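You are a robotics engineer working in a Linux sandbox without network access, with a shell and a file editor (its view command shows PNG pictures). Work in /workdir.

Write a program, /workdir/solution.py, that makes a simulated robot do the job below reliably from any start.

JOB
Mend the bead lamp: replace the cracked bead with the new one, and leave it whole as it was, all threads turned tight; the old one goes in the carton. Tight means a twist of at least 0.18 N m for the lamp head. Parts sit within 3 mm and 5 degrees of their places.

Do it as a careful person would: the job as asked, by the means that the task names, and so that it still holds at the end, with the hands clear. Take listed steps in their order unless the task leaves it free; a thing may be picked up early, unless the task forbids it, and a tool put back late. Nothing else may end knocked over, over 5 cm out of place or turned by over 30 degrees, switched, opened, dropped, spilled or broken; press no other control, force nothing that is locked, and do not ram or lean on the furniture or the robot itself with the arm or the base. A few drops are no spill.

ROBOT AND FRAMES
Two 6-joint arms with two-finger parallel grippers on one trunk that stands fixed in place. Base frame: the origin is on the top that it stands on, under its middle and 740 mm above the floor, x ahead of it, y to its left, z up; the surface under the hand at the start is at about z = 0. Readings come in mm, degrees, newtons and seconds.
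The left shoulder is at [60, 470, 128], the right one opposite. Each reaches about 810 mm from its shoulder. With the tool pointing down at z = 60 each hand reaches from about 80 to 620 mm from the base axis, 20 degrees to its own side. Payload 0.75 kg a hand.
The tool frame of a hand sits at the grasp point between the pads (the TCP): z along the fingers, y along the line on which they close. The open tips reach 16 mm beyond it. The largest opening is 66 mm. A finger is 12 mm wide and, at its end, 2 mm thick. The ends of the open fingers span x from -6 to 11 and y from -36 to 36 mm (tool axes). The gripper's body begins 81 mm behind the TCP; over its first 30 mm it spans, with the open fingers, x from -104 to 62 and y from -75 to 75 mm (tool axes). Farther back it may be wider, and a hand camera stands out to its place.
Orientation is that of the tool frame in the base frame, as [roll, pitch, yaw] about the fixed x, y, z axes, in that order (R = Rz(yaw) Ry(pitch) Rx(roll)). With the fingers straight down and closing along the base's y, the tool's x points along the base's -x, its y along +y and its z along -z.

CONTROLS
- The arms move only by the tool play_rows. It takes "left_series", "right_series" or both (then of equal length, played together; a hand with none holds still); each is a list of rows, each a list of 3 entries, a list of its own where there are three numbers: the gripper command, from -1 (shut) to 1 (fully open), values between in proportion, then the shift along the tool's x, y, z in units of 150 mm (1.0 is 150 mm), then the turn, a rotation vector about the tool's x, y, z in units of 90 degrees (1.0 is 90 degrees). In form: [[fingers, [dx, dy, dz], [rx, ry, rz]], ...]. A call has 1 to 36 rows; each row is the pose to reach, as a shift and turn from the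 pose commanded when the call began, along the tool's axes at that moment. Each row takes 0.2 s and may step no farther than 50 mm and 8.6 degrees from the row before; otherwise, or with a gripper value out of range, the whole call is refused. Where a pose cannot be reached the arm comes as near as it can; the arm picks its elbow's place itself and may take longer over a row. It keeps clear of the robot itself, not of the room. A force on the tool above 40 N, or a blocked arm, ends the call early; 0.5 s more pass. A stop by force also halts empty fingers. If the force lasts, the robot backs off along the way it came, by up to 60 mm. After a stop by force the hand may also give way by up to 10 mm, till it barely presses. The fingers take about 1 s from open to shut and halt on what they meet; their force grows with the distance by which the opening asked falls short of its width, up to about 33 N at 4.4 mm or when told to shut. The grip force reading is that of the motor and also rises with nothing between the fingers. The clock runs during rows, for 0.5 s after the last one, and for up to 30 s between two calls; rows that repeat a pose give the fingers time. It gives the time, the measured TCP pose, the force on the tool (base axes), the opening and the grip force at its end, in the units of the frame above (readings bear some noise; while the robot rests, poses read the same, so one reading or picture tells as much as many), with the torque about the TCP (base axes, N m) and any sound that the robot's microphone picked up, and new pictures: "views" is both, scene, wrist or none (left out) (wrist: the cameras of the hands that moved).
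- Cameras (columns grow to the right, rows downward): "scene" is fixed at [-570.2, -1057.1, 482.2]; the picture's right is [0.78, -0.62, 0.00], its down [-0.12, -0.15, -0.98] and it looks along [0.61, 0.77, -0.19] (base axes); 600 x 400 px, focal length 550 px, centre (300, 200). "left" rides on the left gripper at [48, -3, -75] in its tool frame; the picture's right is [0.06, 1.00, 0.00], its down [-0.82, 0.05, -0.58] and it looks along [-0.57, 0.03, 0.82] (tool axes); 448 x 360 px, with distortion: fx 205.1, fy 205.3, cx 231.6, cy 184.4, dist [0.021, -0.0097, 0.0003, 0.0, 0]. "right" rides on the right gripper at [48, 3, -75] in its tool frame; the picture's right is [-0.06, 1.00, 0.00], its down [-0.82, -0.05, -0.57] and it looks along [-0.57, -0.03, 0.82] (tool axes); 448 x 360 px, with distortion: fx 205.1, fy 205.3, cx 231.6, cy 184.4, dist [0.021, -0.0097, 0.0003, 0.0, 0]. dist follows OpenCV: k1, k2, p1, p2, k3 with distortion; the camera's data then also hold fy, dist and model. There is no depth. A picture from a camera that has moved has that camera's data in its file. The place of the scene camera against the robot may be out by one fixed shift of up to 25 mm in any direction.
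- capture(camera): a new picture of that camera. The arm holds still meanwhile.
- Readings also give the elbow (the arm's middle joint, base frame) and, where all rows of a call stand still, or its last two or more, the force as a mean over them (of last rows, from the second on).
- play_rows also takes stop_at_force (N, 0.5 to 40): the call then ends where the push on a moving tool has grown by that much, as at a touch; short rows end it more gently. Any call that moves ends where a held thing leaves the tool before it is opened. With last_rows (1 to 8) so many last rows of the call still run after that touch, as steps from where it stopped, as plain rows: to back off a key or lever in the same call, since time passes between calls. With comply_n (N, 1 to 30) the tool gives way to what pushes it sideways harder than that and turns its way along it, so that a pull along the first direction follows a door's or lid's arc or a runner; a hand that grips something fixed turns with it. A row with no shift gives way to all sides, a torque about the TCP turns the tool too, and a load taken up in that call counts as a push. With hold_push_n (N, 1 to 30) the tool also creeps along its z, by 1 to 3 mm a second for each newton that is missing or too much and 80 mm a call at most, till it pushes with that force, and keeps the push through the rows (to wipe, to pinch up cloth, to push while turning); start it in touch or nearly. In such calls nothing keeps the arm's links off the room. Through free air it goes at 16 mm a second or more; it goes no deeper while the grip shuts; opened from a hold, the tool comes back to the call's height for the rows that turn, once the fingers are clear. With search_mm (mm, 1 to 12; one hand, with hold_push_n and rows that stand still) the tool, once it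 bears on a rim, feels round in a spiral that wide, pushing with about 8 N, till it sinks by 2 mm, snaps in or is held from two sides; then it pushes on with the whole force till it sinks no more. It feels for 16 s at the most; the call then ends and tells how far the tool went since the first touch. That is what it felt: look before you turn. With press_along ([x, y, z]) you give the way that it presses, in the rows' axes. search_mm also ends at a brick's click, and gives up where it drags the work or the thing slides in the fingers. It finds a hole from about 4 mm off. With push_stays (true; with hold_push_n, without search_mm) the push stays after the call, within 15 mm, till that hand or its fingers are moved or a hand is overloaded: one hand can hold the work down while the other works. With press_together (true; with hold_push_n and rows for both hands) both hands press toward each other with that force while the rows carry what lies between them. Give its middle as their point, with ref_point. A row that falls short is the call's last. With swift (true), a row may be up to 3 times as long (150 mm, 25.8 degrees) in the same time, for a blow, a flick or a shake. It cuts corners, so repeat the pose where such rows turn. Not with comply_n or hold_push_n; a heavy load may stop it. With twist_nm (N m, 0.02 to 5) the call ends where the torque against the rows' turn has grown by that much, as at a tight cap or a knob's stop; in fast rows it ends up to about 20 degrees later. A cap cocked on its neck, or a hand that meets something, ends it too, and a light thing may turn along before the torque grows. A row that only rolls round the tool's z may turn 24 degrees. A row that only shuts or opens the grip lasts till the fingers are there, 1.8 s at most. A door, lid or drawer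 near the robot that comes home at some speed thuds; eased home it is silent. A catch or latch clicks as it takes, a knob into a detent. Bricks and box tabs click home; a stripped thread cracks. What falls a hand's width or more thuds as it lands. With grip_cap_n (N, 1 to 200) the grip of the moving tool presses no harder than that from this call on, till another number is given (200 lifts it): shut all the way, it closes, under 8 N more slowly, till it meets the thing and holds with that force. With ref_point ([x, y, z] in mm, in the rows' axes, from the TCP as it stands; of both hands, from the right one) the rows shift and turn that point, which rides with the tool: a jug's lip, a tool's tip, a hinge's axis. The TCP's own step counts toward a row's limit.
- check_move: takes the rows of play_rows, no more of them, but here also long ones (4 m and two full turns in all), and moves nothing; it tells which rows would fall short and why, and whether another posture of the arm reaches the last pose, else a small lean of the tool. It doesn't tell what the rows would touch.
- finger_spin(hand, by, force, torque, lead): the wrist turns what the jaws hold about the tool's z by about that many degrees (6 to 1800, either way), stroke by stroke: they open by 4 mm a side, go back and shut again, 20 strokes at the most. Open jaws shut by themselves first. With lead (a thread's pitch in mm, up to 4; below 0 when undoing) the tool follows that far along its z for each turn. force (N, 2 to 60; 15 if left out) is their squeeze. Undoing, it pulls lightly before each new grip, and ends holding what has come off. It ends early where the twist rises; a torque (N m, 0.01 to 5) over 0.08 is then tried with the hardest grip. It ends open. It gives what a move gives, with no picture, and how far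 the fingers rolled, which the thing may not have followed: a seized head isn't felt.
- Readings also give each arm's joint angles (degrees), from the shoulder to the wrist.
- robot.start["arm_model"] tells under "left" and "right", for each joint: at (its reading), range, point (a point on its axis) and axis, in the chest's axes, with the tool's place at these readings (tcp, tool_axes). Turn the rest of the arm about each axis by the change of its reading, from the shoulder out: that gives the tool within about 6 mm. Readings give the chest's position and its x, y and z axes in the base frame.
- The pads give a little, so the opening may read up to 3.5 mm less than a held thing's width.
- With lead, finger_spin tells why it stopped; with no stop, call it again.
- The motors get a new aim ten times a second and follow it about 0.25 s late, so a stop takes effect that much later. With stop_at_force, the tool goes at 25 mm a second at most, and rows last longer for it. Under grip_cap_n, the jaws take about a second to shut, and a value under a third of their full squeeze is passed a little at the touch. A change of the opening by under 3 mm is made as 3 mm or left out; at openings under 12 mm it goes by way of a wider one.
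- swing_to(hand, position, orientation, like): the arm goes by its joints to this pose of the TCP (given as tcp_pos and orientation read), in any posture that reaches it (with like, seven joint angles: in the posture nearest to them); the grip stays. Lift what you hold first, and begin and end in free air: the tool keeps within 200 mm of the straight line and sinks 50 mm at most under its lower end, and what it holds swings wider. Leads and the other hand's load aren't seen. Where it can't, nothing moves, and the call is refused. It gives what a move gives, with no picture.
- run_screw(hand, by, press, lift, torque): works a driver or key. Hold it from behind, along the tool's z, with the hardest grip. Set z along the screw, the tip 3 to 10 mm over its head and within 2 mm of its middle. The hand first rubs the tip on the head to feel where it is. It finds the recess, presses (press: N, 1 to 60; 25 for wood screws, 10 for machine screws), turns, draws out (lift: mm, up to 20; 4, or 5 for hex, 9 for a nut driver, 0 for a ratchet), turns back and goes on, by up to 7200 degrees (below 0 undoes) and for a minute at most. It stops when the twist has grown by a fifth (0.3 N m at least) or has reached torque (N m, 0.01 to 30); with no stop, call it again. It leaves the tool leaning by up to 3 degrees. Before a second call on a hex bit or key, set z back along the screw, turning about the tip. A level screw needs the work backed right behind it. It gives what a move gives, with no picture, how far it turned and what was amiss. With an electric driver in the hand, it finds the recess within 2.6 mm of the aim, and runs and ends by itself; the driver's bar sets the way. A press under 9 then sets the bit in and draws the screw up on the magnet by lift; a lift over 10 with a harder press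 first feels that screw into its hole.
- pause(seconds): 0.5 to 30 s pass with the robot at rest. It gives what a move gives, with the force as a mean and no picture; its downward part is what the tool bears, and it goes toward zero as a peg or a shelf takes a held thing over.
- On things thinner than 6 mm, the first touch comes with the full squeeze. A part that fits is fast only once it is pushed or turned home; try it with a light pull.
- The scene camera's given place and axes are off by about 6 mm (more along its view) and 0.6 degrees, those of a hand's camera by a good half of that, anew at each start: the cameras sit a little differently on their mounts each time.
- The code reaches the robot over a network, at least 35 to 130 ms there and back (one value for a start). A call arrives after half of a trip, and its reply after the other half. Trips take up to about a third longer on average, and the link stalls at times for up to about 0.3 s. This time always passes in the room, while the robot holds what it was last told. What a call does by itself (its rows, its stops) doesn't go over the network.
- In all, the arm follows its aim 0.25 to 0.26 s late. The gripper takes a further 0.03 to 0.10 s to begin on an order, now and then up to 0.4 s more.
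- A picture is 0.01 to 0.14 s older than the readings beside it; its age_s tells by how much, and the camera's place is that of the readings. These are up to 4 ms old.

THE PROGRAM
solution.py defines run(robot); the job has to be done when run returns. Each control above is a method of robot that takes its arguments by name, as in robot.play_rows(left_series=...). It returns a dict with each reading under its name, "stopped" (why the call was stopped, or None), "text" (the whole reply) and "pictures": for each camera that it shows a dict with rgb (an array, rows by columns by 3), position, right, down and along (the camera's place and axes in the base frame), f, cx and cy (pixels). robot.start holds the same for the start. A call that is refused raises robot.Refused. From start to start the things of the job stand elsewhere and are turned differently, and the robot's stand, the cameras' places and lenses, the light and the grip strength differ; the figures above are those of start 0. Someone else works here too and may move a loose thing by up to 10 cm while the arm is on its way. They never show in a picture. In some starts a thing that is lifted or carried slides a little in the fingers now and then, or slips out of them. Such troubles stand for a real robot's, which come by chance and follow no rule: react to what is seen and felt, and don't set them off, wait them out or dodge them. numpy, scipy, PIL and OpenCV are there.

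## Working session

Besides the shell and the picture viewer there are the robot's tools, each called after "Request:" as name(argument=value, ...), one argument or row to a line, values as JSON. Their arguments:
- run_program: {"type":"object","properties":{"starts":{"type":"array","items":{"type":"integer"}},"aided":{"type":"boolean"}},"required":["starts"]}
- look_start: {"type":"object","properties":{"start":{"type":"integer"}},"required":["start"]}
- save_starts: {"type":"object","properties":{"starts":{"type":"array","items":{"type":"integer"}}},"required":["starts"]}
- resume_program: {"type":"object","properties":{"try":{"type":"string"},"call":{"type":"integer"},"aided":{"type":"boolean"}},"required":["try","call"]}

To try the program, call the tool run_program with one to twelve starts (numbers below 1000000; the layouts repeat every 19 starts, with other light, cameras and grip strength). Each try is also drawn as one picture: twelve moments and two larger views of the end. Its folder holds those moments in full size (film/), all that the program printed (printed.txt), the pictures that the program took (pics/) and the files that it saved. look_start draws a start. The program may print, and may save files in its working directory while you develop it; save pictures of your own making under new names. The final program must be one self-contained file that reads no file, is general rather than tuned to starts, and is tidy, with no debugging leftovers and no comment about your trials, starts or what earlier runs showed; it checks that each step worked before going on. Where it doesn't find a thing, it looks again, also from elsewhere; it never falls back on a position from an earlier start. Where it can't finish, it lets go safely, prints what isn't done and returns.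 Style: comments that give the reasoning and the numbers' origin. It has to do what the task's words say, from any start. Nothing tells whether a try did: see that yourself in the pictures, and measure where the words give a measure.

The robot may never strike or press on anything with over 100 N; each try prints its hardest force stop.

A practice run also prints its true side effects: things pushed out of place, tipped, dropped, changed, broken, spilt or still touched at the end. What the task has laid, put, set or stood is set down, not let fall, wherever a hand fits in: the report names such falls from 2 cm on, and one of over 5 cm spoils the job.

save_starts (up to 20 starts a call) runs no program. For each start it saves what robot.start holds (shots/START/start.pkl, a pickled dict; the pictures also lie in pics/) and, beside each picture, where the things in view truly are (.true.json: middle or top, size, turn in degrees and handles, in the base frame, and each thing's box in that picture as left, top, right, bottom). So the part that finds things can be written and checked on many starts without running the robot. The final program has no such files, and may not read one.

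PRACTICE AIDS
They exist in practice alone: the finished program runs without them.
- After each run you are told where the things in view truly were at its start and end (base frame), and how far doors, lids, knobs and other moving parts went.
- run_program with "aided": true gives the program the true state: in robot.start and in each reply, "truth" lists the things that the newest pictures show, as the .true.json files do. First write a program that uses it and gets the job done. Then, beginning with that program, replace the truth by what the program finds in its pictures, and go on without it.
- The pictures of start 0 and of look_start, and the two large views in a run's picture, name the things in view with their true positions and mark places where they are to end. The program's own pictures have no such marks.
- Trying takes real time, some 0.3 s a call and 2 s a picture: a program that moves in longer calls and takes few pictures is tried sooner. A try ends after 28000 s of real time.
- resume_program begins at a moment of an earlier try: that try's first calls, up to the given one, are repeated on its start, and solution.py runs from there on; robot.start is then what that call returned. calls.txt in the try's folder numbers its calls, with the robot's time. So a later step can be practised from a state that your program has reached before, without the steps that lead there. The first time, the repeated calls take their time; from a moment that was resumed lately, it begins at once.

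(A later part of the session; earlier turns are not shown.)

```bash
cd /workdir && wc -l src/*.py && cat src/10_geometry.py src/20_arm.py
```

```text
    87 src/10_geometry.py
   175 src/20_arm.py
    84 src/30_parts.py
   299 src/40_vision.py
   131 src/50_eye.py
   146 src/60_scene.py
   272 src/70_hand.py
   206 src/80_finder.py
   579 src/85_job.py
     4 src/90_run.py
  1983 total
"""Mend the bead lamp.

From the top down the lamp is a shade on a peg, a head screwed on a rod, and a spindle, a disc
and the cracked bead threaded on that rod. The left hand takes these off and stands them on
free table, lays the cracked bead in the carton, threads the new bead, the disc and the spindle
on, screws the head tight and sets the shade back.

The holes leave under a millimetre of play, far less than the arm's readings are out by. So the
hand camera first calibrates the arm on the lamp, then measures each part in the fingers and on
the table by fitting its outline, and the last millimetre is found by touch.
"""
import cv2
import numpy as np
from scipy.spatial.transform import Rotation

# ---------------------------------------------------------------------------
# Geometry. Lengths are in mm, angles in radians, poses are 4 x 4 matrices.
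# ---------------------------------------------------------------------------

DEG = np.pi / 180
UP = np.array([0.0, 0.0, 1.0])
norm = np.linalg.norm


def unit(vector):
    return vector / norm(vector)


def rot(vector):
    """Rotation matrix of a rotation vector."""
    return cv2.Rodrigues(np.asarray(vector, float))[0]


def rotvec(matrix):
    return Rotation.from_matrix(matrix[..., :3, :3]).as_rotvec()


def pose(position=(0, 0, 0), rotation=np.eye(3)):
    result = np.eye(4)
    result[:3, :3], result[:3, 3] = rotation, position
    return result


def inverse(frame):
    return pose(-frame[:3, 3] @ frame[:3, :3], frame[:3, :3].T)


def apply(frame, points):
    return points @ frame[:3, :3].T + frame[:3, 3]


def raised(frame, height):
    return pose(height * UP) @ frame


def bearing(vector):
    return np.arctan2(vector[1], vector[0])


def towards(angle):
    return np.array([np.cos(angle), np.sin(angle), 0.0])


def wrapped(angle):
    return (angle + np.pi) % (2 * np.pi) - np.pi


def angle_between(a, b):
    return np.arctan2(norm(np.cross(a, b)), a @ b)


def swing(a, b):
    """The shortest rotation that takes direction a to direction b."""
    normal = np.cross(a, b)
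    if norm(normal) < 1e-9:
        normal = np.cross(a, np.eye(3)[np.argmin(np.abs(a))])
    return rot(unit(normal) * angle_between(a, b))


def hand_axes(heading, lean=0.0):
    """Fingers down and the camera looking towards heading; lean tips the fingers that way."""
    return rot(heading * UP) @ rot([0, -lean, 0]) @ np.diag([-1.0, 1.0, -1.0])


class Trouble(Exception):
    """A step did not work; the text says what was seen or felt."""


# ---------------------------------------------------------------------------
# The arm
# ---------------------------------------------------------------------------

class Arm:
    """One arm, driven in true joint angles: the readings plus the calibrated offsets."""

    JOINTS = [0, 1, 3, 4, 5, 6]  # the third entry of the readings is not a joint
    # Friction makes each joint stop this far short of its command (commanded minus read
    # angle after a move), so every command leads by as much in the direction of travel.
    PLAY = DEG * np.array([0.15, 0.88, 0.42, 0.15, 0.22, 0.2])
    SAG = DEG * np.array([0.0, -0.55, -0.2, 0.0, 0.15, 0.0])  # the same difference, from gravity
    # Longest row: the limits of 50 mm and 8.6 degrees, less room for that lead.
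    ROW_MM, ROW_TURN, MAX_ROWS = 34.0, 6.0 * DEG, 36
    OPENING = 66.0

    def __init__(self, robot, side):
        self.robot, self.side = robot, side
        model = robot.start["arm_model"][side]
        chest = pose(robot.start["chest position"], np.transpose(robot.start["chest axes"]))
        self.zero = DEG * np.array(model["at"])[self.JOINTS]
        self.limits = DEG * np.array(model["range"])[self.JOINTS]
        self.pivots = apply(chest, np.array(model["point"])[self.JOINTS])
        self.axes = np.array([unit(chest[:3, :3] @ model["axis"][i]) for i in self.JOINTS])
        self.shoulder = self.pivots[1]
        self.tool = chest @ pose(model["tcp"], rot(rotvec(np.transpose(model["tool_axes"]))))
        self.twists = np.zeros((6, 4, 4))
        for twist, axis, pivot in zip(self.twists, self.axes, self.pivots):
            twist[:3, :3], twist[:3, 3] = np.cross(np.eye(3), axis), np.cross(pivot, axis)
        self.offsets = np.zeros(6)
        self.lead = np.zeros(6)
        self.fingers = 1.0
        self.take_readings(robot.start)

    def chain(self, q):
        """Tool pose, joint axes and joint pivots for joint angles of shape (..., 6)."""
        frame, axes, pivots = np.eye(4), [], []
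        for k, twist in enumerate(self.twists):
            angle = (q[..., k] - self.zero[k])[..., None, None]
            frame = frame @ (np.eye(4) + np.sin(angle) * twist + (1 - np.cos(angle)) * (twist @ twist))
            axes.append(frame[..., :3, :3] @ self.axes[k])
            pivots.append(frame[..., :3, :3] @ self.pivots[k] + frame[..., :3, 3])
        return frame @ self.tool, np.stack(axes, -2), np.stack(pivots, -2)

    def linearise(self, q, goal):
        """Jacobian and pose error; turns count at a lever of 200 mm, the hand's length."""
        tool, axes, pivots = self.chain(q)
        shifts = np.cross(axes, tool[..., None, :3, 3] - pivots)
        turn = rotvec(goal[..., :3, :3] @ np.swapaxes(tool[..., :3, :3], -1, -2))
        error = np.concatenate([goal[..., :3, 3] - tool[..., :3, 3], 200 * turn], -1)
        return np.concatenate([shifts, 200 * axes], -1), error

    def solve(self, goals, seed=None):
        """Joint angles for an array of tool poses, and which of them are within reach."""
        goals = np.array(goals)
        q = np.tile(DEG * np.array([0, 0, 90, 0, 80, 0]) if seed is None else seed, (len(goals), 1))
        if seed is None:
            out = (goals[:, :3, 3] - 200 * goals[:, :3, 2] - self.shoulder).T
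            q[:, 0] = self.axes[0, 2] * bearing(out)
            rest = np.swapaxes(self.chain(q)[0][:, :3, :3], 1, 2) @ goals[:, :3, :3]
            q[:, 5] = (self.axes[5] @ self.tool[:3, 2]) * np.arctan2(-rest[:, 0, 1], rest[:, 1, 1])
        for _ in range(40):
            columns, error = self.linearise(q, goals)
            if np.abs(error).max() < 0.01:
                break
            normal = columns @ np.swapaxes(columns, 1, 2) + 25 * np.eye(6)
            step = np.linalg.solve(normal, columns @ error[..., None])[..., 0]
            q = q + step / np.maximum(1, np.abs(step).max(1, keepdims=True) / 0.3)
        if seed is None:
            q = wrapped(q)
        return q, (np.abs(error).max(1) < 0.1) & self.allowed(q)

    def allowed(self, q):
        """Inside the joint ranges, and away from the straight wrist and the straight elbow."""
        inside = np.all((q > self.limits[:, 0] + 3 * DEG) & (q < self.limits[:, 1] - 3 * DEG), -1)
        return inside & (q[..., 4] > 12 * DEG) & (q[..., 2] > 20 * DEG)

    def take_readings(self, reply):
        """The joint readings are rounded to 0.1 degree; the tool's reading refines them."""
        side = self.side
        turn = Rotation.from_euler("xyz", reply[side + "_orientation"], degrees=True)
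        q = DEG * np.array(reply[side + "_joint angles"])[self.JOINTS]
        columns, error = self.linearise(q, pose(reply[side + "_tcp_pos"], turn.as_matrix()))
        self.read = q + np.linalg.solve(columns @ columns.T + 100 ** 2 * np.eye(6), columns @ error)
        self.width = reply[side + "_width"]
        self.stopped = reply.get("stopped") or ""

    @property
    def q(self):
        return self.read + self.offsets

    @property
    def pose(self):
        return self.chain(self.q)[0]

    def play(self, rows, **options):
        """Play rows of (shift, turn) in the tool's axes; tells whether they ran to the end."""
        series = [[self.fingers, [float(x) / 150 for x in shift], [float(x) / (90 * DEG) for x in turn]]
                  for shift, turn in rows]
        before = self.read
        self.take_readings(self.robot.play_rows(**{self.side + "_series": series}, **options))
        if self.stopped:  # a stop puts the command back to where the tool is
            self.lead = np.zeros(6)
        elif self.fingers > -1:  # with nothing held, a joint moves only towards its command
            travel = self.read - before
            self.lead = np.where(np.abs(travel) > 0.15 * DEG, self.PLAY * np.sign(travel), self.lead)
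        return not self.stopped

    def still(self, rows=1, **options):
        return self.play([(np.zeros(3), np.zeros(3))] * rows, **options)

    def set_opening(self, width, **options):
        self.fingers = float(np.clip(2 * width / self.OPENING - 1, -1, 1))
        self.still(**options)

    def follow(self, path, **options):
        """Go through true joint angles, one row each; tells whether the end was reached."""
        for first in range(0, len(path), self.MAX_ROWS):
            before = self.read
            at, command = before, before + self.lead
            origin = inverse(self.chain(command + self.SAG)[0])
            rows = []
            for q in path[first:first + self.MAX_ROWS] - self.offsets:
                moves = np.abs(q - at) > 0.06 * DEG
                command = np.where(moves, q + self.PLAY * np.sign(q - at), command)
                at = np.where(moves, q, at)
                row = origin @ self.chain(command + self.SAG)[0]
                rows.append((row[:3, 3], rotvec(row)))
            if not self.play(rows, **options):
                return False
            # A joint that has moved trails by its play, whatever the load on it.
            moved = np.abs(self.read - before) > 0.15 * DEG
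            self.lead = np.where(moved, command - at, np.clip(command - self.read, -self.PLAY, self.PLAY))
        return True

    def paced(self, way, pace=1.0):
        """Rows along a finely sampled way, eased at both ends so that nothing overshoots."""
        tools = self.chain(way)[0]
        shifts = norm(np.diff(tools[:, :3, 3], axis=0), axis=1) / self.ROW_MM
        turns = norm(rotvec(tools[1:, :3, :3] @ np.swapaxes(tools[:-1, :3, :3], 1, 2)), axis=1) / self.ROW_TURN
        length = np.r_[0, np.cumsum(np.maximum(shifts, turns) / pace + 1e-9)]
        steps = [0.25]
        while sum(steps) < length[-1]:
            count = len(steps) + 1
            steps = [min(1.0, 0.4 * (k + 1), 0.25 * (count - k)) for k in range(count)]
        marks = np.cumsum(steps) * length[-1] / sum(steps)
        return np.stack([np.interp(marks, length, way[:, k]) for k in range(6)], 1)

    def line(self, goal, q=None):
        """Joint angles along the straight line from q to a tool pose; None if out of reach."""
        q = self.q if q is None else q
        start = self.chain(q)[0]
        shift, turn = goal[:3, 3] - start[:3, 3], rotvec(goal[:3, :3] @ start[:3, :3].T)
        count = 2 + int(max(norm(shift) / 12, norm(turn) / (6 * DEG)))
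        way, reached = self.solve([pose(start[:3, 3] + s * shift, rot(s * turn) @ start[:3, :3])
                                   for s in np.linspace(0, 1, count)], q)
        return way if reached[-1] and np.abs(np.diff(way, axis=0)).max() < 20 * DEG else None

    def straight(self, goal, pace=1.0, **options):
        way = self.line(goal)
        if way is None:
            raise Trouble("the hand cannot reach where it has to go")
        return self.follow(self.paced(way, pace), **options)

    def settle(self, goal, within=1.0):
        """Correct the last millimetres by the readings, in free air.

        Joints that stick and slip leave about 1 mm. Height matters less: it is found by touch.
        """
        for _ in range(3):
            error = self.pose[:3, 3] - goal[:3, 3]
            tilt = angle_between(self.pose[:3, 2], goal[:3, 2])
            if (norm(error[:2]) < within and abs(error[2]) < 3 and tilt < DEG) or not self.straight(goal):
                break
```

```bash
cd /workdir && cat src/30_parts.py src/40_vision.py
```

```text
# ---------------------------------------------------------------------------
# The lamp's parts, as convex solids of revolution. Sizes are measured from pictures of them.
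# ---------------------------------------------------------------------------

class Piece:
    """A solid of one colour, turned about z from a profile of (radius, height) corners."""

    def __init__(self, colour, profile):
        self.colour, self.profile = colour, np.array(profile, float)
        radius, height = self.profile[:, :1], self.profile[:, 1:]
        around = np.linspace(0, 2 * np.pi, 72, endpoint=False)
        self.points = np.stack([radius * np.cos(around), radius * np.sin(around), height + 0 * around],
                               -1).reshape(-1, 3)
        self.radius, self.low, self.high = radius.max(), height.min(), height.max()
        self.middle = (self.low + self.high) / 2 * UP

    def lifted(self, height):
        return Piece(self.colour, self.profile + [0, height])


def arc(radius, height, first, last, middle=0.0):
    """Profile along an ellipse between two latitudes (degrees)."""
    return [(radius * np.cos(a), middle + height * np.sin(a)) for a in DEG * np.linspace(first, last, 13)]


def mirrored(profile):
    return [(r, -z) for r, z in profile] + list(profile)


class Part:
    """A loose part. Its frame sits at mid-height, z along its hole."""

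    def __init__(self, name, pieces, half, seat, grip, width, tilts=()):
        self.name, self.pieces = name, pieces
        self.half = half  # half its height
        self.seat = seat  # height of its middle on the lamp
        self.grip = grip  # height of the TCP above its middle
        self.width = width  # what the fingers read when they hold it
        self.tilts = tilts  # at which it may rest when it has fallen over, in degrees
        self.reversible = len(pieces) == 1  # the beads are the same either way up
        self.round = pieces is BEAD_PIECES
        self.radius = max(piece.radius for piece in pieces)
        self.cues = [piece for piece in pieces if piece.radius > self.radius / 3]  # big enough to be found by
        self.points = np.vstack([piece.points[::3] for piece in pieces])
        self.points[:, 2] = np.clip(self.points[:, 2], -half, half)

    def resting_height(self, rotation):
        """Height of its middle over what it rests on, when it is turned so."""
        return -np.min(self.points @ rotation[2, :3])


ROD_TOP, ROD_RADIUS, DRUM_TOP = 170.0, 5.0, 60.0
FOOT = [Piece("stone", [(69.8, 0), (69.8, 27), (67, 30)]),
        Piece("brass", [(23.5, 30), (26.7, 33), (26.7, 57), (23.5, DRUM_TOP)])]
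BEAD_PIECES = [Piece("teal", arc(26.65, 26.65, -59.7, 59.7))]

# The beads are gripped above their middles, so that the fingers stay clear of the part below,
# and the palm clear of the rod's top.
OLD_BEAD = Part("cracked bead", BEAD_PIECES, half=23, seat=83, grip=14, width=52)
NEW_BEAD = Part("new bead", BEAD_PIECES, half=23, seat=83, grip=11, width=52)
DISC = Part("disc", [Piece("pink", mirrored([(28, 5.1), (24.7, 9)]))],
            half=9, seat=115, grip=11, width=53, tilts=(90,))
SPINDLE = Part("spindle", [Piece("blue", mirrored([(25, 4), (13.8, 17)]))],
               half=17, seat=141, grip=6, width=47, tilts=(50, 90))
HEAD = Part("lamp head", [Piece("white", [(20, -12.5), (20, 15.5), (17.8, 17.5)]),
                          Piece("brass", [(18, -28.5), (20, -26.5), (20, -12.5)]),
                          Piece("brass", [(9.7, 17.5), (9.7, 27), (8, 28.5)])],
            half=28.5, seat=186.5, grip=2, width=39, tilts=(90,))
SHADE = Part("shade", [Piece("orange", arc(83, 46.3, 0, 78, middle=-37.1)),
                       Piece("brass", [(17, 6.8), (17, 11.7)]),
                       Piece("brass", [(10.8, 11.7), (10.8, 32.2), (8, 35.3)]),
                       Piece("cap", [(8, 35.31)])],
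             half=36, seat=208, grip=33, width=21, tilts=(20,))


def lamp_pieces(stack):
    """The foot with these parts on it, in a frame on the table under the rod."""
    pieces = FOOT + [piece.lifted(part.seat) for part in stack for piece in part.pieces]
    top = max(piece.high for piece in pieces)
    if top < ROD_TOP:
        pieces.append(Piece("brass", [(ROD_RADIUS, top), (ROD_RADIUS, ROD_TOP)]))
    return pieces


# ---------------------------------------------------------------------------
# Seeing with the hand camera
# ---------------------------------------------------------------------------

# Hue (middle and half-width, degrees), range of saturation and range of brightness, read from
# pictures whose colour cast has been taken out.
COLOURS = {
    "table": (122, 33, 0.10, 0.32, 0.12, 2.0),
    "teal": (183, 22, 0.35, 2.0, 0.12, 2.0),
    "blue": (230, 25, 0.35, 2.0, 0.10, 2.0),
    "pink": (335, 30, 0.14, 2.0, 0.25, 2.0),
    "orange": (22, 15, 0.30, 2.0, 0.62, 2.0),
    "brass": (45, 14, 0.50, 2.0, 0.12, 2.0),
    "cap": (45, 14, 0.50, 2.0, 0.12, 2.0),
    "card": (35, 10, 0.25, 0.72, 0.35, 2.0),
    "white": (0, 200, -1.0, 0.13, 0.45, 2.0),
    "paper": (40, 45, -1.0, 0.30, 0.35, 2.0),
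    "cream": (67, 42, 0.05, 0.45, 0.45, 2.0),
    "stone": (0, 85, -1.0, 0.35, -1.0, 0.75),
    "finger": (0, 200, -1.0, 0.13, -1.0, 0.5),
}
TABLE_TINT = np.array([0.81, 1.0, 0.845], np.float32)  # the table's red, green and blue under neutral light


def soft(value, low, high, edge):
    return np.clip(0.5 + np.minimum(value - low, high - value) / edge, 0, 1)


def sample(image, pixels):
    return cv2.remap(image, pixels.astype(np.float32), None, cv2.INTER_LINEAR, borderMode=cv2.BORDER_REPLICATE)


def paint(image, polygon, value):
    cv2.fillConvexPoly(image, np.round(np.clip(polygon, -5000, 5000) * 16).astype(np.int32), value, shift=4)


class View:
    """One picture, freed of distortion and colour cast, and the arm's readings with it."""

    def __init__(self, picture, eye):
        self.eye, self.read, self.width = eye, eye.arm.read, eye.arm.width
        self.focal = np.array([picture["f"], picture["fy"]])
        self.centre = np.array([picture["cx"], picture["cy"]])
        self.shape = picture["rgb"].shape[:2]
        lens = np.array([[picture["f"], 0, picture["cx"]], [0, picture["fy"], picture["cy"]], [0, 0, 1]])
        source = cv2.initUndistortRectifyMap(lens, np.array(picture["dist"]), None, lens, self.shape[::-1],
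                                             cv2.CV_32FC2)[0]
        rgb = cv2.remap(picture["rgb"].astype(np.float32) / 255, source, None, cv2.INTER_CUBIC,
                        borderMode=cv2.BORDER_REPLICATE)
        self.rgb = cv2.GaussianBlur(np.clip(rgb, 0, 1), (0, 0), 0.6)
        self.hsv = cv2.cvtColor(self.rgb * eye.gains(self.rgb), cv2.COLOR_RGB2HSV)
        self.maps = {}
        self.place()

    def place(self):
        """Where the hand and the camera were, by the newest calibration."""
        arm = self.eye.arm
        self.tool = arm.chain(self.read + arm.offsets)[0]
        self.camera = self.tool @ self.eye.mount
        self.fingers = np.zeros(self.shape, np.uint8)
        for side in (1, -1):
            for corners in FINGER_SHADOW:
                outline = self.pixels(apply(self.tool, (corners + [0, self.width / 2, 0]) * [1, side, 1]))
                paint(self.fingers, cv2.convexHull(outline.astype(np.float32))[:, 0], 1)
        self.fingers = cv2.dilate(self.fingers, np.ones((7, 7), np.uint8))

    def colour(self, name):
        """How well each pixel has this colour, from 0 to 1."""
        if name not in self.maps:
            middle, spread, pale, vivid, dark, bright = COLOURS[name]
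            hue, saturation, value = cv2.split(self.hsv)
            self.maps[name] = (soft((hue - middle + 180) % 360 - 180, -spread, spread, 8)
                               * soft(saturation, pale, vivid, 0.06) * soft(value, dark, bright, 0.1))
        return self.maps[name]

    def pixels(self, points):
        local = apply(inverse(self.camera), points)
        return local[..., :2] / np.maximum(local[..., 2:], 8.0) * self.focal + self.centre

    def depth(self, points):
        return (points - self.camera[:3, 3]) @ self.camera[:3, 2]

    def ray(self, pixels):
        flat = (np.asarray(pixels) - self.centre) / self.focal
        return np.concatenate([flat, np.ones_like(flat[..., :1])], -1) @ self.camera[:3, :3].T

    def on_level(self, pixels, height):
        """Where the rays through these pixels meet a level plane (far away if they never do)."""
        rays, origin = self.ray(pixels), self.camera[:3, 3]
        return origin + rays * (height - origin[2]) / np.minimum(rays[..., 2:], -1e-3)

    def shows(self, points):
        """Which points are inside the picture and not behind a finger."""
        pixels = self.pixels(points)
        inside = np.all((pixels > 5) & (pixels < np.array(self.shape[::-1]) - 6), -1) & (self.depth(points) > 15)
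        between = np.abs(apply(inverse(self.tool), points)[..., 1]) < self.width / 2 + 3
        return inside & (between | (self.lookup(self.fingers, pixels) == 0))

    def silhouette(self, things):
        """Mask of what these (pieces, pose) hide, with a rim of 4 pixels."""
        mask = np.zeros(self.shape, np.uint8)
        for pieces, frame in things:
            for piece in pieces:
                if self.depth(frame[:3, 3]) > 20:
                    paint(mask, Outline(self, piece, frame).polygon, 1)
        return cv2.dilate(mask, np.ones((9, 9), np.uint8))

    def lookup(self, image, pixels):
        x, y = np.moveaxis(np.clip(np.round(pixels), 0, np.array(self.shape[::-1]) - 1).astype(int), -1, 0)
        return image[y, x]

    def across(self, image, pixels, normals, steps):
        """Values of an image along each normal, averaged over three neighbouring lines."""
        line = pixels[:, None] + steps[:, None] * normals[:, None]
        sideways = (normals[:, ::-1] * [1, -1])[:, None]
        return sum(sample(image, line + k * sideways) for k in (-0.8, 0, 0.8)) / 3

    def edges(self, pixels, normals, inner, outer, reach):
        """How far along each normal the inner colour gives way to the outer one; nan if it doesn't."""
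        steps = np.arange(-reach - 3, reach + 3.1, 0.5)
        inside = self.across(self.colour(inner) - self.colour(outer), pixels, normals, steps)
        change = (inside[:, :-12] + inside[:, 2:-10] - inside[:, 10:-2] - inside[:, 12:]) / 2
        rgb = self.across(self.rgb, pixels, normals, steps)
        slope = norm(rgb[:, 7:-5] - rgb[:, 5:-7], axis=2)
        steps = steps[6:-6]
        # The change of colour picks the edge; the steepest slope places it within the pixel.
        merit = np.clip(change + 0.15, 0, 0.8) * slope / (slope + 0.15) * np.exp(-0.4 * (steps / reach) ** 2)
        merit[:, 1:-1] *= (slope[:, 1:-1] >= slope[:, :-2]) & (slope[:, 1:-1] >= slope[:, 2:])
        best, rows = 1 + merit[:, 1:-1].argmax(1), np.arange(len(pixels))
        before, peak, after = (slope[rows, best + k] for k in (-1, 0, 1))
        offsets = steps[best] + 0.25 * (before - after) / np.minimum(before - 2 * peak + after, -1e-6)
        return np.where((merit[rows, best] > 0.03) & (peak > 0.025), offsets, np.nan)


# Two convex lumps that cover what one finger hides (tool axes, y from its inner face).
FINGER_SHADOW = [
    np.array([(7.3, 0, 16.5), (7.3, 2, 16.5), (-2.5, 0, 16.5), (17, 12, -20), (-18, 0, -52), (-18, 40, -52)]),
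    np.array([(17, 12, -20), (20, 70, -22), (-18, 0, -58), (-18, 70, -58), (20, 20, -58)], float),
]


class Outline:
    """The silhouette of one piece at a pose, as a polygon and as points every 3 pixels."""

    def __init__(self, view, piece, frame):
        self.piece = piece
        points = apply(frame, piece.points)
        pixels = view.pixels(points)
        hull = cv2.convexHull(pixels.astype(np.float32), returnPoints=False)[:, 0]
        self.polygon = pixels[hull]
        sides = np.roll(self.polygon, -1, 0) - self.polygon
        length = norm(sides, axis=1) + 1e-9
        total = np.r_[0, np.cumsum(length)]
        count = int(np.clip(total[-1] / 3, 16, 160))
        marks = (np.arange(count) + 0.5) * total[-1] / count
        side = np.searchsorted(total, marks) - 1
        share = ((marks - total[side]) / length[side])[:, None]
        self.points = (1 - share) * points[hull[side]] + share * points[np.roll(hull, -1)[side]]
        self.pixels = view.pixels(self.points)
        self.normals = (sides / length[:, None])[side, ::-1] * [1, -1]
        # Of two pieces on one axis, the one nearer the camera's height hides the other.
        height = apply(inverse(frame), view.camera[:3, 3])[2]
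        self.distance = max(piece.low - height, height - piece.high, 0)


class Sighting:
    """The pose of a body of revolution that best explains a picture's edges.

    guess is its pose so far, doubt how far that may be off: (sideways, along its axis, tilt).
    cover lists the (pieces, pose) of things in front of it, and mark is a point of the body
    with the pixel at which it has been seen.
    """

    def __init__(self, view, pieces, guess, doubt, cover=(), mark=None):
        self.view, self.pieces, self.pose = view, pieces, guess
        self.hidden = view.silhouette(cover)
        self.information, self.match, self.count = np.zeros((5, 5)), 0.0, 0
        prior = np.diag(np.array(doubt, float)[[0, 0, 1, 2, 2]] ** -2)
        scale = view.focal[0] / max(view.depth(guess[:3, 3]), 60)
        reach = int(np.clip(2.5 * doubt[0] * scale, 4, 24))
        change = np.zeros(5)
        for reach in [r for r in (24, 18, 13, 9, 6, 4, 4) if r <= reach] + [3, 2, 2]:
            points, normals, targets, self.count = self.gather(reach)
            if len(points) < 12:
                self.match = 0.0
                return
            found = len(points)
            if mark:  # it counts as eight edge points each way
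                points = np.vstack([points, [mark[0]] * 16])
                normals = np.vstack([normals, np.tile(np.eye(2), (8, 1))])
                targets = np.vstack([targets, [mark[1]] * 16])
            for _ in range(3):
                misfit, jacobian = self.misfit(points, normals, targets)
                # Neighbouring edge points err together, so each counts as if it were 1 px off or more.
                spread = max(reach / 4, 0.5)
                weights = 1 / (1 + (misfit / spread) ** 2) ** 2 / (2 * spread) ** 2
                weights[found:] = 1 / (2 * spread) ** 2
                self.information = jacobian.T @ (jacobian * weights[:, None])
                step = -np.linalg.solve(self.information + prior, jacobian.T @ (weights * misfit) + prior @ change)
                change += step
                self.pose = self.pose @ pose(step[:3], rot([step[3], step[4], 0]))
            self.match = np.sum(np.abs(misfit[:found]) < max(1, 0.6 * scale)) / self.count

    def gather(self, reach):
        """Edge points found near the visible outlines, and how many were looked for."""
        view = self.view
        outlines = sorted((Outline(view, piece, self.pose) for piece in self.pieces), key=lambda o: -o.distance)
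        self.labels = np.zeros(view.shape, np.uint8)
        for label, outline in enumerate(outlines, 1):
            paint(self.labels, outline.polygon, label)
        self.colours = ["table"] + [outline.piece.colour for outline in outlines]
        found, count = [np.zeros((0, 7))], 0
        for label, outline in enumerate(outlines, 1):
            pixels, normals = outline.pixels, outline.normals
            behind = view.lookup(self.labels, pixels + 2.5 * normals)
            visible = (view.shows(outline.points) & (view.lookup(self.hidden, pixels) == 0) & (behind < label)
                       & (view.lookup(self.labels, pixels - 2.5 * normals) == label))
            for other in np.unique(behind[visible]):
                if self.colours[other] != self.colours[label]:
                    chosen = visible & (behind == other)
                    offsets = view.edges(pixels[chosen], normals[chosen], self.colours[label], self.colours[other],
                                         reach)
                    found.append(np.c_[apply(inverse(self.pose), outline.points[chosen]), normals[chosen],
                                       pixels[chosen] + offsets[:, None] * normals[chosen]][~np.isnan(offsets)])
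                    count += chosen.sum()
        found = np.vstack(found)
        return found[:, :3], found[:, 3:5], found[:, 5:], count

    def misfit(self, points, normals, targets):
        """Distances (pixels) from the found edges, and how they change with the pose."""
        view = self.view
        frame = inverse(view.camera) @ self.pose
        local = apply(frame, points)
        depth = np.maximum(local[:, 2:], 8.0)
        flat, scaled = local[:, :2] / depth, normals * view.focal
        slope = (np.c_[scaled, -np.sum(scaled * flat, 1)] / depth) @ frame[:3, :3]
        return (np.sum((flat * view.focal + view.centre - targets) * normals, 1),
                np.c_[slope, np.cross(points, slope)[:, :2]])


# Turns of up to a right angle, 3 degrees apart: the ways a hole can lie against the line of sight.
FACINGS = np.array([rot(DEG * np.array([x, y, 0])) for x in range(-90, 91, 3) for y in range(-90, 91, 3)
                    if np.hypot(x, y) <= 90])
MOUTH_DEPTH = 1.0  # the dark bore, 5.4 mm in radius, begins this far down a chamfer


def mouth_scores(view, part, centre, frames):
    """For each turn of a bead, how far the picture speaks for (or against) a dark mouth there."""
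    value = np.ascontiguousarray(view.hsv[..., 2])

    def brightness(radius):
        ring = Piece(None, [(radius, part.half - MOUTH_DEPTH)]).points[::6]
        return np.sort(sample(value, view.pixels(centre + ring @ np.swapaxes(frames, 1, 2))), axis=1)
    # Shade and glints change one side of a ring only. A mouth is 30 to 80 percent darker than its rim.
    contrast = 1 - brightness(3.6).mean(1) / (brightness(9.5)[:, 2] + 0.02)
    sight = view.camera[:3, 3] - centre
    return (contrast - 0.15) * np.clip(4 * (frames[:, :, 2] @ sight - part.half) / norm(sight), 0, 1)


def flat_scores(view, part, centre, holes):
    """For each way of a round bead's hole, how well its outline with the flats lies on edges."""
    sight = view.camera[:3, 3] - centre
    slant = np.arcsin(part.radius / norm(sight))
    outward = Piece(None, [(np.cos(slant), np.sin(slant))]).points @ swing(UP, sight).T
    rays = part.radius * outward - sight
    # Where a flat cuts into the ball's outline, the outline lies this angle behind the ball's own.
    out, along = np.abs(holes @ outward.T), np.abs(holes @ rays.T) / norm(rays, axis=1)
    behind = np.arccos(part.half / np.maximum(part.radius * np.hypot(out, along), part.half)) - np.arctan2(along, out)
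    outline = centre + part.radius * np.cos(np.maximum(behind, 0))[..., None] * outward
    slope = np.sqrt(sum(cv2.Scharr(view.rgb, -1, *way, scale=1 / 16) ** 2 for way in ((1, 0), (0, 1))).sum(2))
    return sample(slope / (slope + 0.06), view.pixels(outline)).mean(1)


def sight_part(view, part, guess, doubt):
    """A sighting of a loose part. The round outlines of bead and spindle leave the axis nearly free."""
    sighting = Sighting(view, part.pieces, guess, doubt)
    centre = sighting.pose[:3, 3]
    if not (part.round or part is SPINDLE) or sighting.match < 0.2 or view.depth(centre) < 2 * part.radius:
        return sighting
    frames = swing(UP, view.camera[:3, 3] - centre) @ FACINGS
    holes = frames[:, :, 2]
    mouths = mouth_scores(view, part, centre, frames)
    scores = mouths + 2 * flat_scores(view, part, centre, holes) if part.round else mouths
    best = scores.argmax()
    hole = (np.maximum(0, scores - scores[best] + 0.08) * (holes @ holes[best] > 0.96)) @ holes
    guess = pose(centre, swing(UP, hole))
    if mouths[best] > 0.15:
        mouth = (part.half - MOUTH_DEPTH) * UP
        return Sighting(view, part.pieces, guess, (2, 2, 10 * DEG), mark=(mouth, view.pixels(apply(guess, mouth))))
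    return Sighting(view, part.pieces, guess, (2, 2, 1 * DEG)) if part.round else sighting


def cracked(sighting):
    """Whether a bead seen from close by shows the cream lines of a crack; they cover 2 to 4 percent of it."""
    view = sighting.view
    face = np.zeros(view.shape, np.uint8)
    paint(face, Outline(view, Piece(None, arc(22, 22, -80, 80)), sighting.pose).polygon, 1)
    return np.sum(view.colour("cream") * face) > 0.007 * face.sum()
```

```bash
cd /workdir && cat src/50_eye.py src/60_scene.py
```

```text
class Wedge:
    """The last 30 mm of one open finger as the hand camera sees it, in tool axes."""

    colour, low, high = "finger", -13.5, 16.5
    CORNERS = np.array([(7.3, 0, high), (7.3, 2, high), (-2.5, 0, high), (14.8, 9.8, low), (-9.4, 0.9, low)])

    def __init__(self, side, width):
        self.points = (self.CORNERS + [0, width / 2, 0]) * [1, side, 1]


def blob_guesses(view, main, height):
    """Upright poses at this height at which one piece of a body would explain a patch of its colour."""
    mask = ((view.colour(main.colour) - view.colour("table") > 0.5) & (view.fingers == 0)).astype(np.uint8)
    _, _, boxes, centroids = cv2.connectedComponentsWithStats(cv2.morphologyEx(mask, cv2.MORPH_OPEN, np.ones((3, 3))))
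    for area, centroid in sorted(zip(boxes[1:, 4], centroids[1:].tolist()), reverse=True)[:8]:
        aim = np.array(centroid)
        for _ in range(3):
            # The patch may be cut by the picture's border or a finger, so compare like with like.
            guess = pose(view.on_level(aim, height + main.middle[2]) - main.middle)
            drawn = np.zeros(view.shape, np.uint8)
            paint(drawn, Outline(view, main, guess).polygon, 1)
            moments = cv2.moments(drawn * (view.fingers == 0), True)
            if moments["m00"] < 100:
                break
            aim += centroid - np.array([moments["m10"], moments["m01"]]) / moments["m00"]
        else:
            if 0.3 < area / moments["m00"] < 1.8:
                yield guess


def best_of(sightings):
    return max(sightings, key=lambda sighting: sighting.match, default=None)


class Eye:
    """The hand camera. It calibrates itself and the arm from the things it sees.

    The readings come from the motors and miss the true pose by up to 6 degrees. Constant joint
    offsets and a shift of the camera on its mount explain that to about a millimetre. Every
    sighting of an upright thing on the table, or of the fingertips, tells about them.
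    """

    # Spread of the unknowns, from the robot's data: joints, the mount's shift and its turn.
    DOUBT = np.r_[DEG * np.array([0.5, 2, 2, 3, 3, 3]), 4, 4, 10, DEG * np.array([0.4, 0.4, 0.4])]
    JOINT_SCATTER = 0.15 * DEG  # what constant offsets leave unexplained, at each joint

    def __init__(self, robot, arm):
        self.robot, self.arm = robot, arm
        picture = robot.start["pictures"][arm.side]
        axes = np.transpose([picture["right"], picture["down"], picture["along"]])
        self.stated_mount = inverse(arm.pose) @ pose(picture["position"], rot(rotvec(axes)))
        self.mount = self.stated_mount
        self.balance = None
        self.records = []  # joint readings, pose seen from the camera, its covariance, stand
        self.stands = []  # places where a thing has stood untouched through some sightings
        self.errors = np.zeros(12)

    def gains(self, rgb):
        """White balance, from the first picture that shows enough of the green table."""
        if self.balance is None:
            hue, saturation, value = cv2.split(cv2.cvtColor(rgb, cv2.COLOR_RGB2HSV))
            table = (np.abs(hue - 130) < 50) & (saturation > 0.1) & (saturation < 0.4) & (value > 0.2) & (value < 0.95)
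            if table.mean() < 0.1:
                return np.ones(3, np.float32)
            tint = np.median(rgb[table], axis=0)
            self.balance = TABLE_TINT * tint[1] / tint
        return self.balance

    def look(self):
        return View(self.robot.capture(camera=self.arm.side)["pictures"][self.arm.side], self)

    def see_fingertips(self, view):
        """Measure where the camera sits against the fingers; tells whether they were made out."""
        view.fingers[:] = 0
        sighting = Sighting(view, [Wedge(side, view.width) for side in (1, -1)], view.tool, (5, 8, 0.3 * DEG))
        found = sighting.match > 0.53  # a third of the outline is the wedge's cut, which shows no edge
        if found:
            self.learn(sighting, None)
        view.place()
        return found

    def new_stand(self, position):
        self.stands.append(np.array(position, float))
        return len(self.stands) - 1

    def learn(self, sighting, stand):
        """Add a sighting of an upright thing at a stand (None: the fingertips) and calibrate anew."""
        loose = np.diag(np.array([100, 100, 100, 0.5, 0.5]) ** -2.0)
        floor = np.diag(np.array([0.2, 0.2, 0.4, 0.1 * DEG, 0.1 * DEG]) ** 2)  # errors of the shapes
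        self.records.append((sighting.view.read, inverse(sighting.view.camera) @ sighting.pose,
                             np.linalg.inv(sighting.information + loose) + floor, stand))
        if self.calibrate()[-1] > 80 and stand is not None:  # far beyond chance: the thing was moved
            self.records[-1] = self.records[-1][:3] + (self.new_stand(sighting.pose[:3, 3] * [1, 1, 0]),)
            self.calibrate()

    def misfits(self, unknowns):
        """For each sighting, the shift and tilt between where it puts its thing and where that stands."""
        mount = self.stated_mount @ pose(unknowns[6:9], rot(unknowns[9:12]))
        tools = self.arm.chain(np.array([record[0] for record in self.records]) + unknowns[:6])[0]
        rows = []
        for tool, (_, seen, _, stand) in zip(tools, self.records):
            body = tool if stand is None else pose([*unknowns[12 + 2 * stand:14 + 2 * stand], self.stands[stand][2]])
            error = inverse(tool @ mount @ seen) @ body
            rows.append([*error[:3, 3], -error[1, 2], error[0, 2]])
        return np.array(rows)

    def calibrate(self):
        """Least squares over all sightings; gives each one's squared misfit in units of its spread."""
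        unknowns = np.r_[self.errors, np.ravel([stand[:2] for stand in self.stands])]
        prior = np.r_[self.DOUBT ** -2, np.full(len(unknowns) - 12, 1e-6)]
        for round_ in range(5):
            misfits = self.misfits(unknowns)
            jacobians = np.stack([(self.misfits(unknowns + 1e-4 * step) - misfits) / 1e-4
                                  for step in np.eye(len(unknowns))], -1)
            normal, gradient = np.diag(prior), np.r_[prior[:12] * unknowns[:12], 0 * prior[12:]]
            surprises = []
            for misfit, jacobian, record in zip(misfits, jacobians, self.records):
                joints = jacobian[:, :6] * self.JOINT_SCATTER
                weight = np.linalg.inv(record[2] + joints @ joints.T)
                surprises.append(misfit @ weight @ misfit)
                if round_ > 1:  # a sighting that disagrees with the rest counts for less
                    weight /= 1 + surprises[-1] / 15
                normal = normal + jacobian.T @ weight @ jacobian
                gradient = gradient + jacobian.T @ weight @ misfit
            unknowns -= np.linalg.solve(normal, gradient)
        self.errors, self.arm.offsets = unknowns[:12], unknowns[:6]
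        self.mount = self.stated_mount @ pose(unknowns[6:9], rot(unknowns[9:12]))
        for stand, place in zip(self.stands, unknowns[12:].reshape(-1, 2)):
            stand[:2] = place
        return surprises


# ---------------------------------------------------------------------------
# What stands where on the table
# ---------------------------------------------------------------------------

class Scene:
    """The things on the table: where they are, what room is left, what the hand must avoid."""

    CELL = 4.0  # of the maps drawn from above
    CARTON, CARTON_RIM, CARTON_FLOOR = 65.0, 28.0, 4.0  # half its side, and two heights
    LEAFLET, LEAFLET_TOP, LEAFLET_LEAN = 210.0, 265.0, 27 * DEG  # half its width; it leans back

    def __init__(self, arm):
        self.base = arm.shoulder * [1, 1, 0]
        self.cells = np.stack(np.meshgrid(np.arange(-200, 800, self.CELL), np.arange(-500, 1200, self.CELL), [0.0],
                                          indexing="ij"), -1)[:, :, 0]
        self.bare = np.zeros(self.cells.shape[:2], np.uint8)  # where the table itself has been seen
        self.lamp = self.carton = self.leaflet = None  # poses on the table
        self.stack = [OLD_BEAD, DISC, SPINDLE, HEAD, SHADE]  # on the lamp, from the bottom up
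        self.loose = {}  # part: its pose

    def seat(self, part):
        return raised(self.lamp, part.seat)

    @property
    def top(self):
        """Height of the lamp as it is now."""
        return max(piece.high for piece in lamp_pieces(self.stack))

    def things(self):
        lamp = [] if self.lamp is None else [(lamp_pieces(self.stack), self.lamp)]
        return lamp + [(part.pieces, frame) for part, frame in self.loose.items()]

    def evidence(self, views, colour, height, cover=()):
        """Maps from above at one height: this colour against the table's, and what was in sight."""
        total, count = np.zeros((2,) + self.bare.shape, np.float32)
        for view in views:
            points = self.cells + height * UP
            pixels = view.pixels(points)
            seen = view.shows(points) & (view.lookup(view.silhouette(self.things() + list(cover)), pixels) == 0)
            total += seen * view.lookup(view.colour(colour) - view.colour("table"), pixels)
            count += seen
        return total / np.maximum(count, 1), np.minimum(count, 1)

    def note_bare_table(self, view):
        self.bare |= view.shows(self.cells) & (view.lookup(view.colour("table"), view.pixels(self.cells)) > 0.5)

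    def match(self, evidence, seen, regions, turns):
        """Best pose of a template, how well the maps agree with it, and how much of it was seen.

        regions(x, y) gives the masks of where the colour should be and where the table should be.
        """
        steps = np.arange(-64, 65) * self.CELL
        offsets = np.stack(np.meshgrid(steps, steps, [0.0], indexing="ij"), -1)[:, :, 0]
        best = (-np.inf, None, None, None)
        for turn in turns:
            local = offsets @ rot(turn * UP)
            inside, around = regions(local[..., 0], local[..., 1])
            kernel = (inside / inside.sum() - around / around.sum()).astype(np.float32) / 2
            score = cv2.filter2D(evidence, -1, kernel, borderType=cv2.BORDER_CONSTANT)
            cell = np.unravel_index(score.argmax(), score.shape)
            if score[cell] > best[0]:
                best = (score[cell], cell, turn, kernel)
        score, cell, turn, kernel = best
        share = cv2.filter2D(seen, -1, np.abs(kernel), borderType=cv2.BORDER_CONSTANT)[cell]
        return pose(self.cells[cell], rot(turn * UP)), score / max(share, 0.01), share

    def see_leaflet(self, views):
        """The leaflet's lower edge: paper behind it, table before it and beyond both ends."""
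        def regions(x, y):
            paper = (x > 0) & (x < 24) & (np.abs(y) < self.LEAFLET)
            return paper, (x > -16) & (x < 24) & (np.abs(y) < self.LEAFLET + 40) & ~paper
        frame, agreement, share = self.match(*self.evidence(views, "paper", 0), regions, np.arange(-45, 46, 1.5) * DEG)
        if agreement > 0.5 and share > 0.6:
            self.leaflet = frame
        return self.leaflet is not None

    def see_carton(self, views, cover=()):
        """The carton: card just inside a 130 mm square and table round it. The board is 20 mm smaller."""
        def regions(x, y):
            size = np.maximum(np.abs(x), np.abs(y)) - self.CARTON
            return (size < -1) & (size > -9), (size > 8) & (size < 20)
        evidence, seen = self.evidence(views, "card", 0.8 * self.CARTON_RIM, cover)
        if self.carton is not None:  # things are moved by 100 mm at most
            near = norm(self.cells - self.carton[:3, 3], axis=-1) < 260
            evidence, seen = evidence * near, seen * near
        frame, agreement, share = self.match(evidence, seen, regions, np.arange(0, 90, 5) * DEG)
        found = agreement > 0.72 and share > (0.85 if self.carton is None else 0.55)
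        if found:
            self.carton = frame
        return found

    def in_carton(self, point):
        return np.abs(apply(inverse(self.carton), point)[:2]).max() < self.CARTON - 15

    def covered(self, part):
        """Whether the shade has fallen over a loose part, or too near it for the fingers."""
        return (part is not SHADE and SHADE in self.loose and part in self.loose
                and norm((self.loose[SHADE] - self.loose[part])[:2, 3]) < SHADE.radius + part.radius + 15)

    def vacant(self, place, part):
        """How far a place is from the fixed things, and from the loose ones that could be taken for this part."""
        colours = {piece.colour for piece in part.cues}
        return self.distance(place, ignore=[other for other in self.loose if other is part
                                            or not any(piece.colour in colours for piece in other.pieces)])

    def distance(self, points, ignore=()):
        """How far points are from everything but the table (a lower bound, negative inside)."""
        height = points[..., 2]
        # The robot's own pole and the arm's foot, then the lamp and the loose parts, as (place, radius, top).
        posts = [(np.zeros(3), 50, 900), (self.base, 100, 22), (self.base, 60, 170)]
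        if self.lamp is not None and "lamp" not in ignore:
            posts += [(self.lamp[:3, 3], max(piece.radius, 10), piece.high) for piece in lamp_pieces(self.stack)]
        for part, frame in self.loose.items():
            for piece in part.pieces * (part not in ignore):
                corners = apply(frame, piece.points)
                posts.append((frame[:3, 3], norm((corners - frame[:3, 3])[:, :2], axis=1).max(), corners[:, 2].max()))
        gaps = [np.maximum(np.hypot(points[..., 0] - at[0], points[..., 1] - at[1]) - radius, height - top)
                for at, radius, top in posts]
        if self.carton is not None:
            size = np.abs(apply(inverse(self.carton), points)[..., :2]).max(-1)
            gaps.append(np.maximum(np.abs(size - self.CARTON + 1.5) - 1.5, height - self.CARTON_RIM))
        if self.leaflet is not None:
            behind, along, _ = np.moveaxis(apply(inverse(self.leaflet), points), -1, 0)
            face = height * np.sin(self.LEAFLET_LEAN) - behind * np.cos(self.LEAFLET_LEAN)
            gaps.append(np.max([face, np.abs(along) - self.LEAFLET, height - self.LEAFLET_TOP], axis=0))
        return np.min(gaps, axis=0)

    def free_spots(self, part, near):
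        """Places on bare table with room for a part, the nearest of the roomy ones first."""
        bare = cv2.morphologyEx(self.bare, cv2.MORPH_CLOSE, np.ones((3, 3)))
        room = cv2.distanceTransform(bare, cv2.DIST_L2, 5)[::3, ::3] * self.CELL
        cells = self.cells[::3, ::3]
        reach = norm(cells - self.base, axis=-1)
        # A roomy place lets the open fingers pass all round the part. At 170 to 430 mm from the
        # shoulder the hand can both stand upright and lean, and 190 mm from the pole its motor
        # housing clears that whichever way it is turned. A place may lack up to 30 mm of all this.
        lack = np.max([part.radius + 35 - room, part.radius + 65 - self.distance(cells), 190 - norm(cells, axis=-1),
                       170 + part.radius - reach, (reach - 430) / 2, 0 * room], axis=0)
        # The robot stands at the table's edge, over which a part could roll.
        cost = norm(cells - near * [1, 1, 0], axis=-1) + 100 * lack + 3 * np.maximum(0, 120 - cells[..., 0])
        return cells[lack < 30][np.argsort(cost[lack < 30])]

    def rule_out(self, point, radius):
        self.bare[norm(self.cells - point * [1, 1, 0], axis=-1) < radius] = 0
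```

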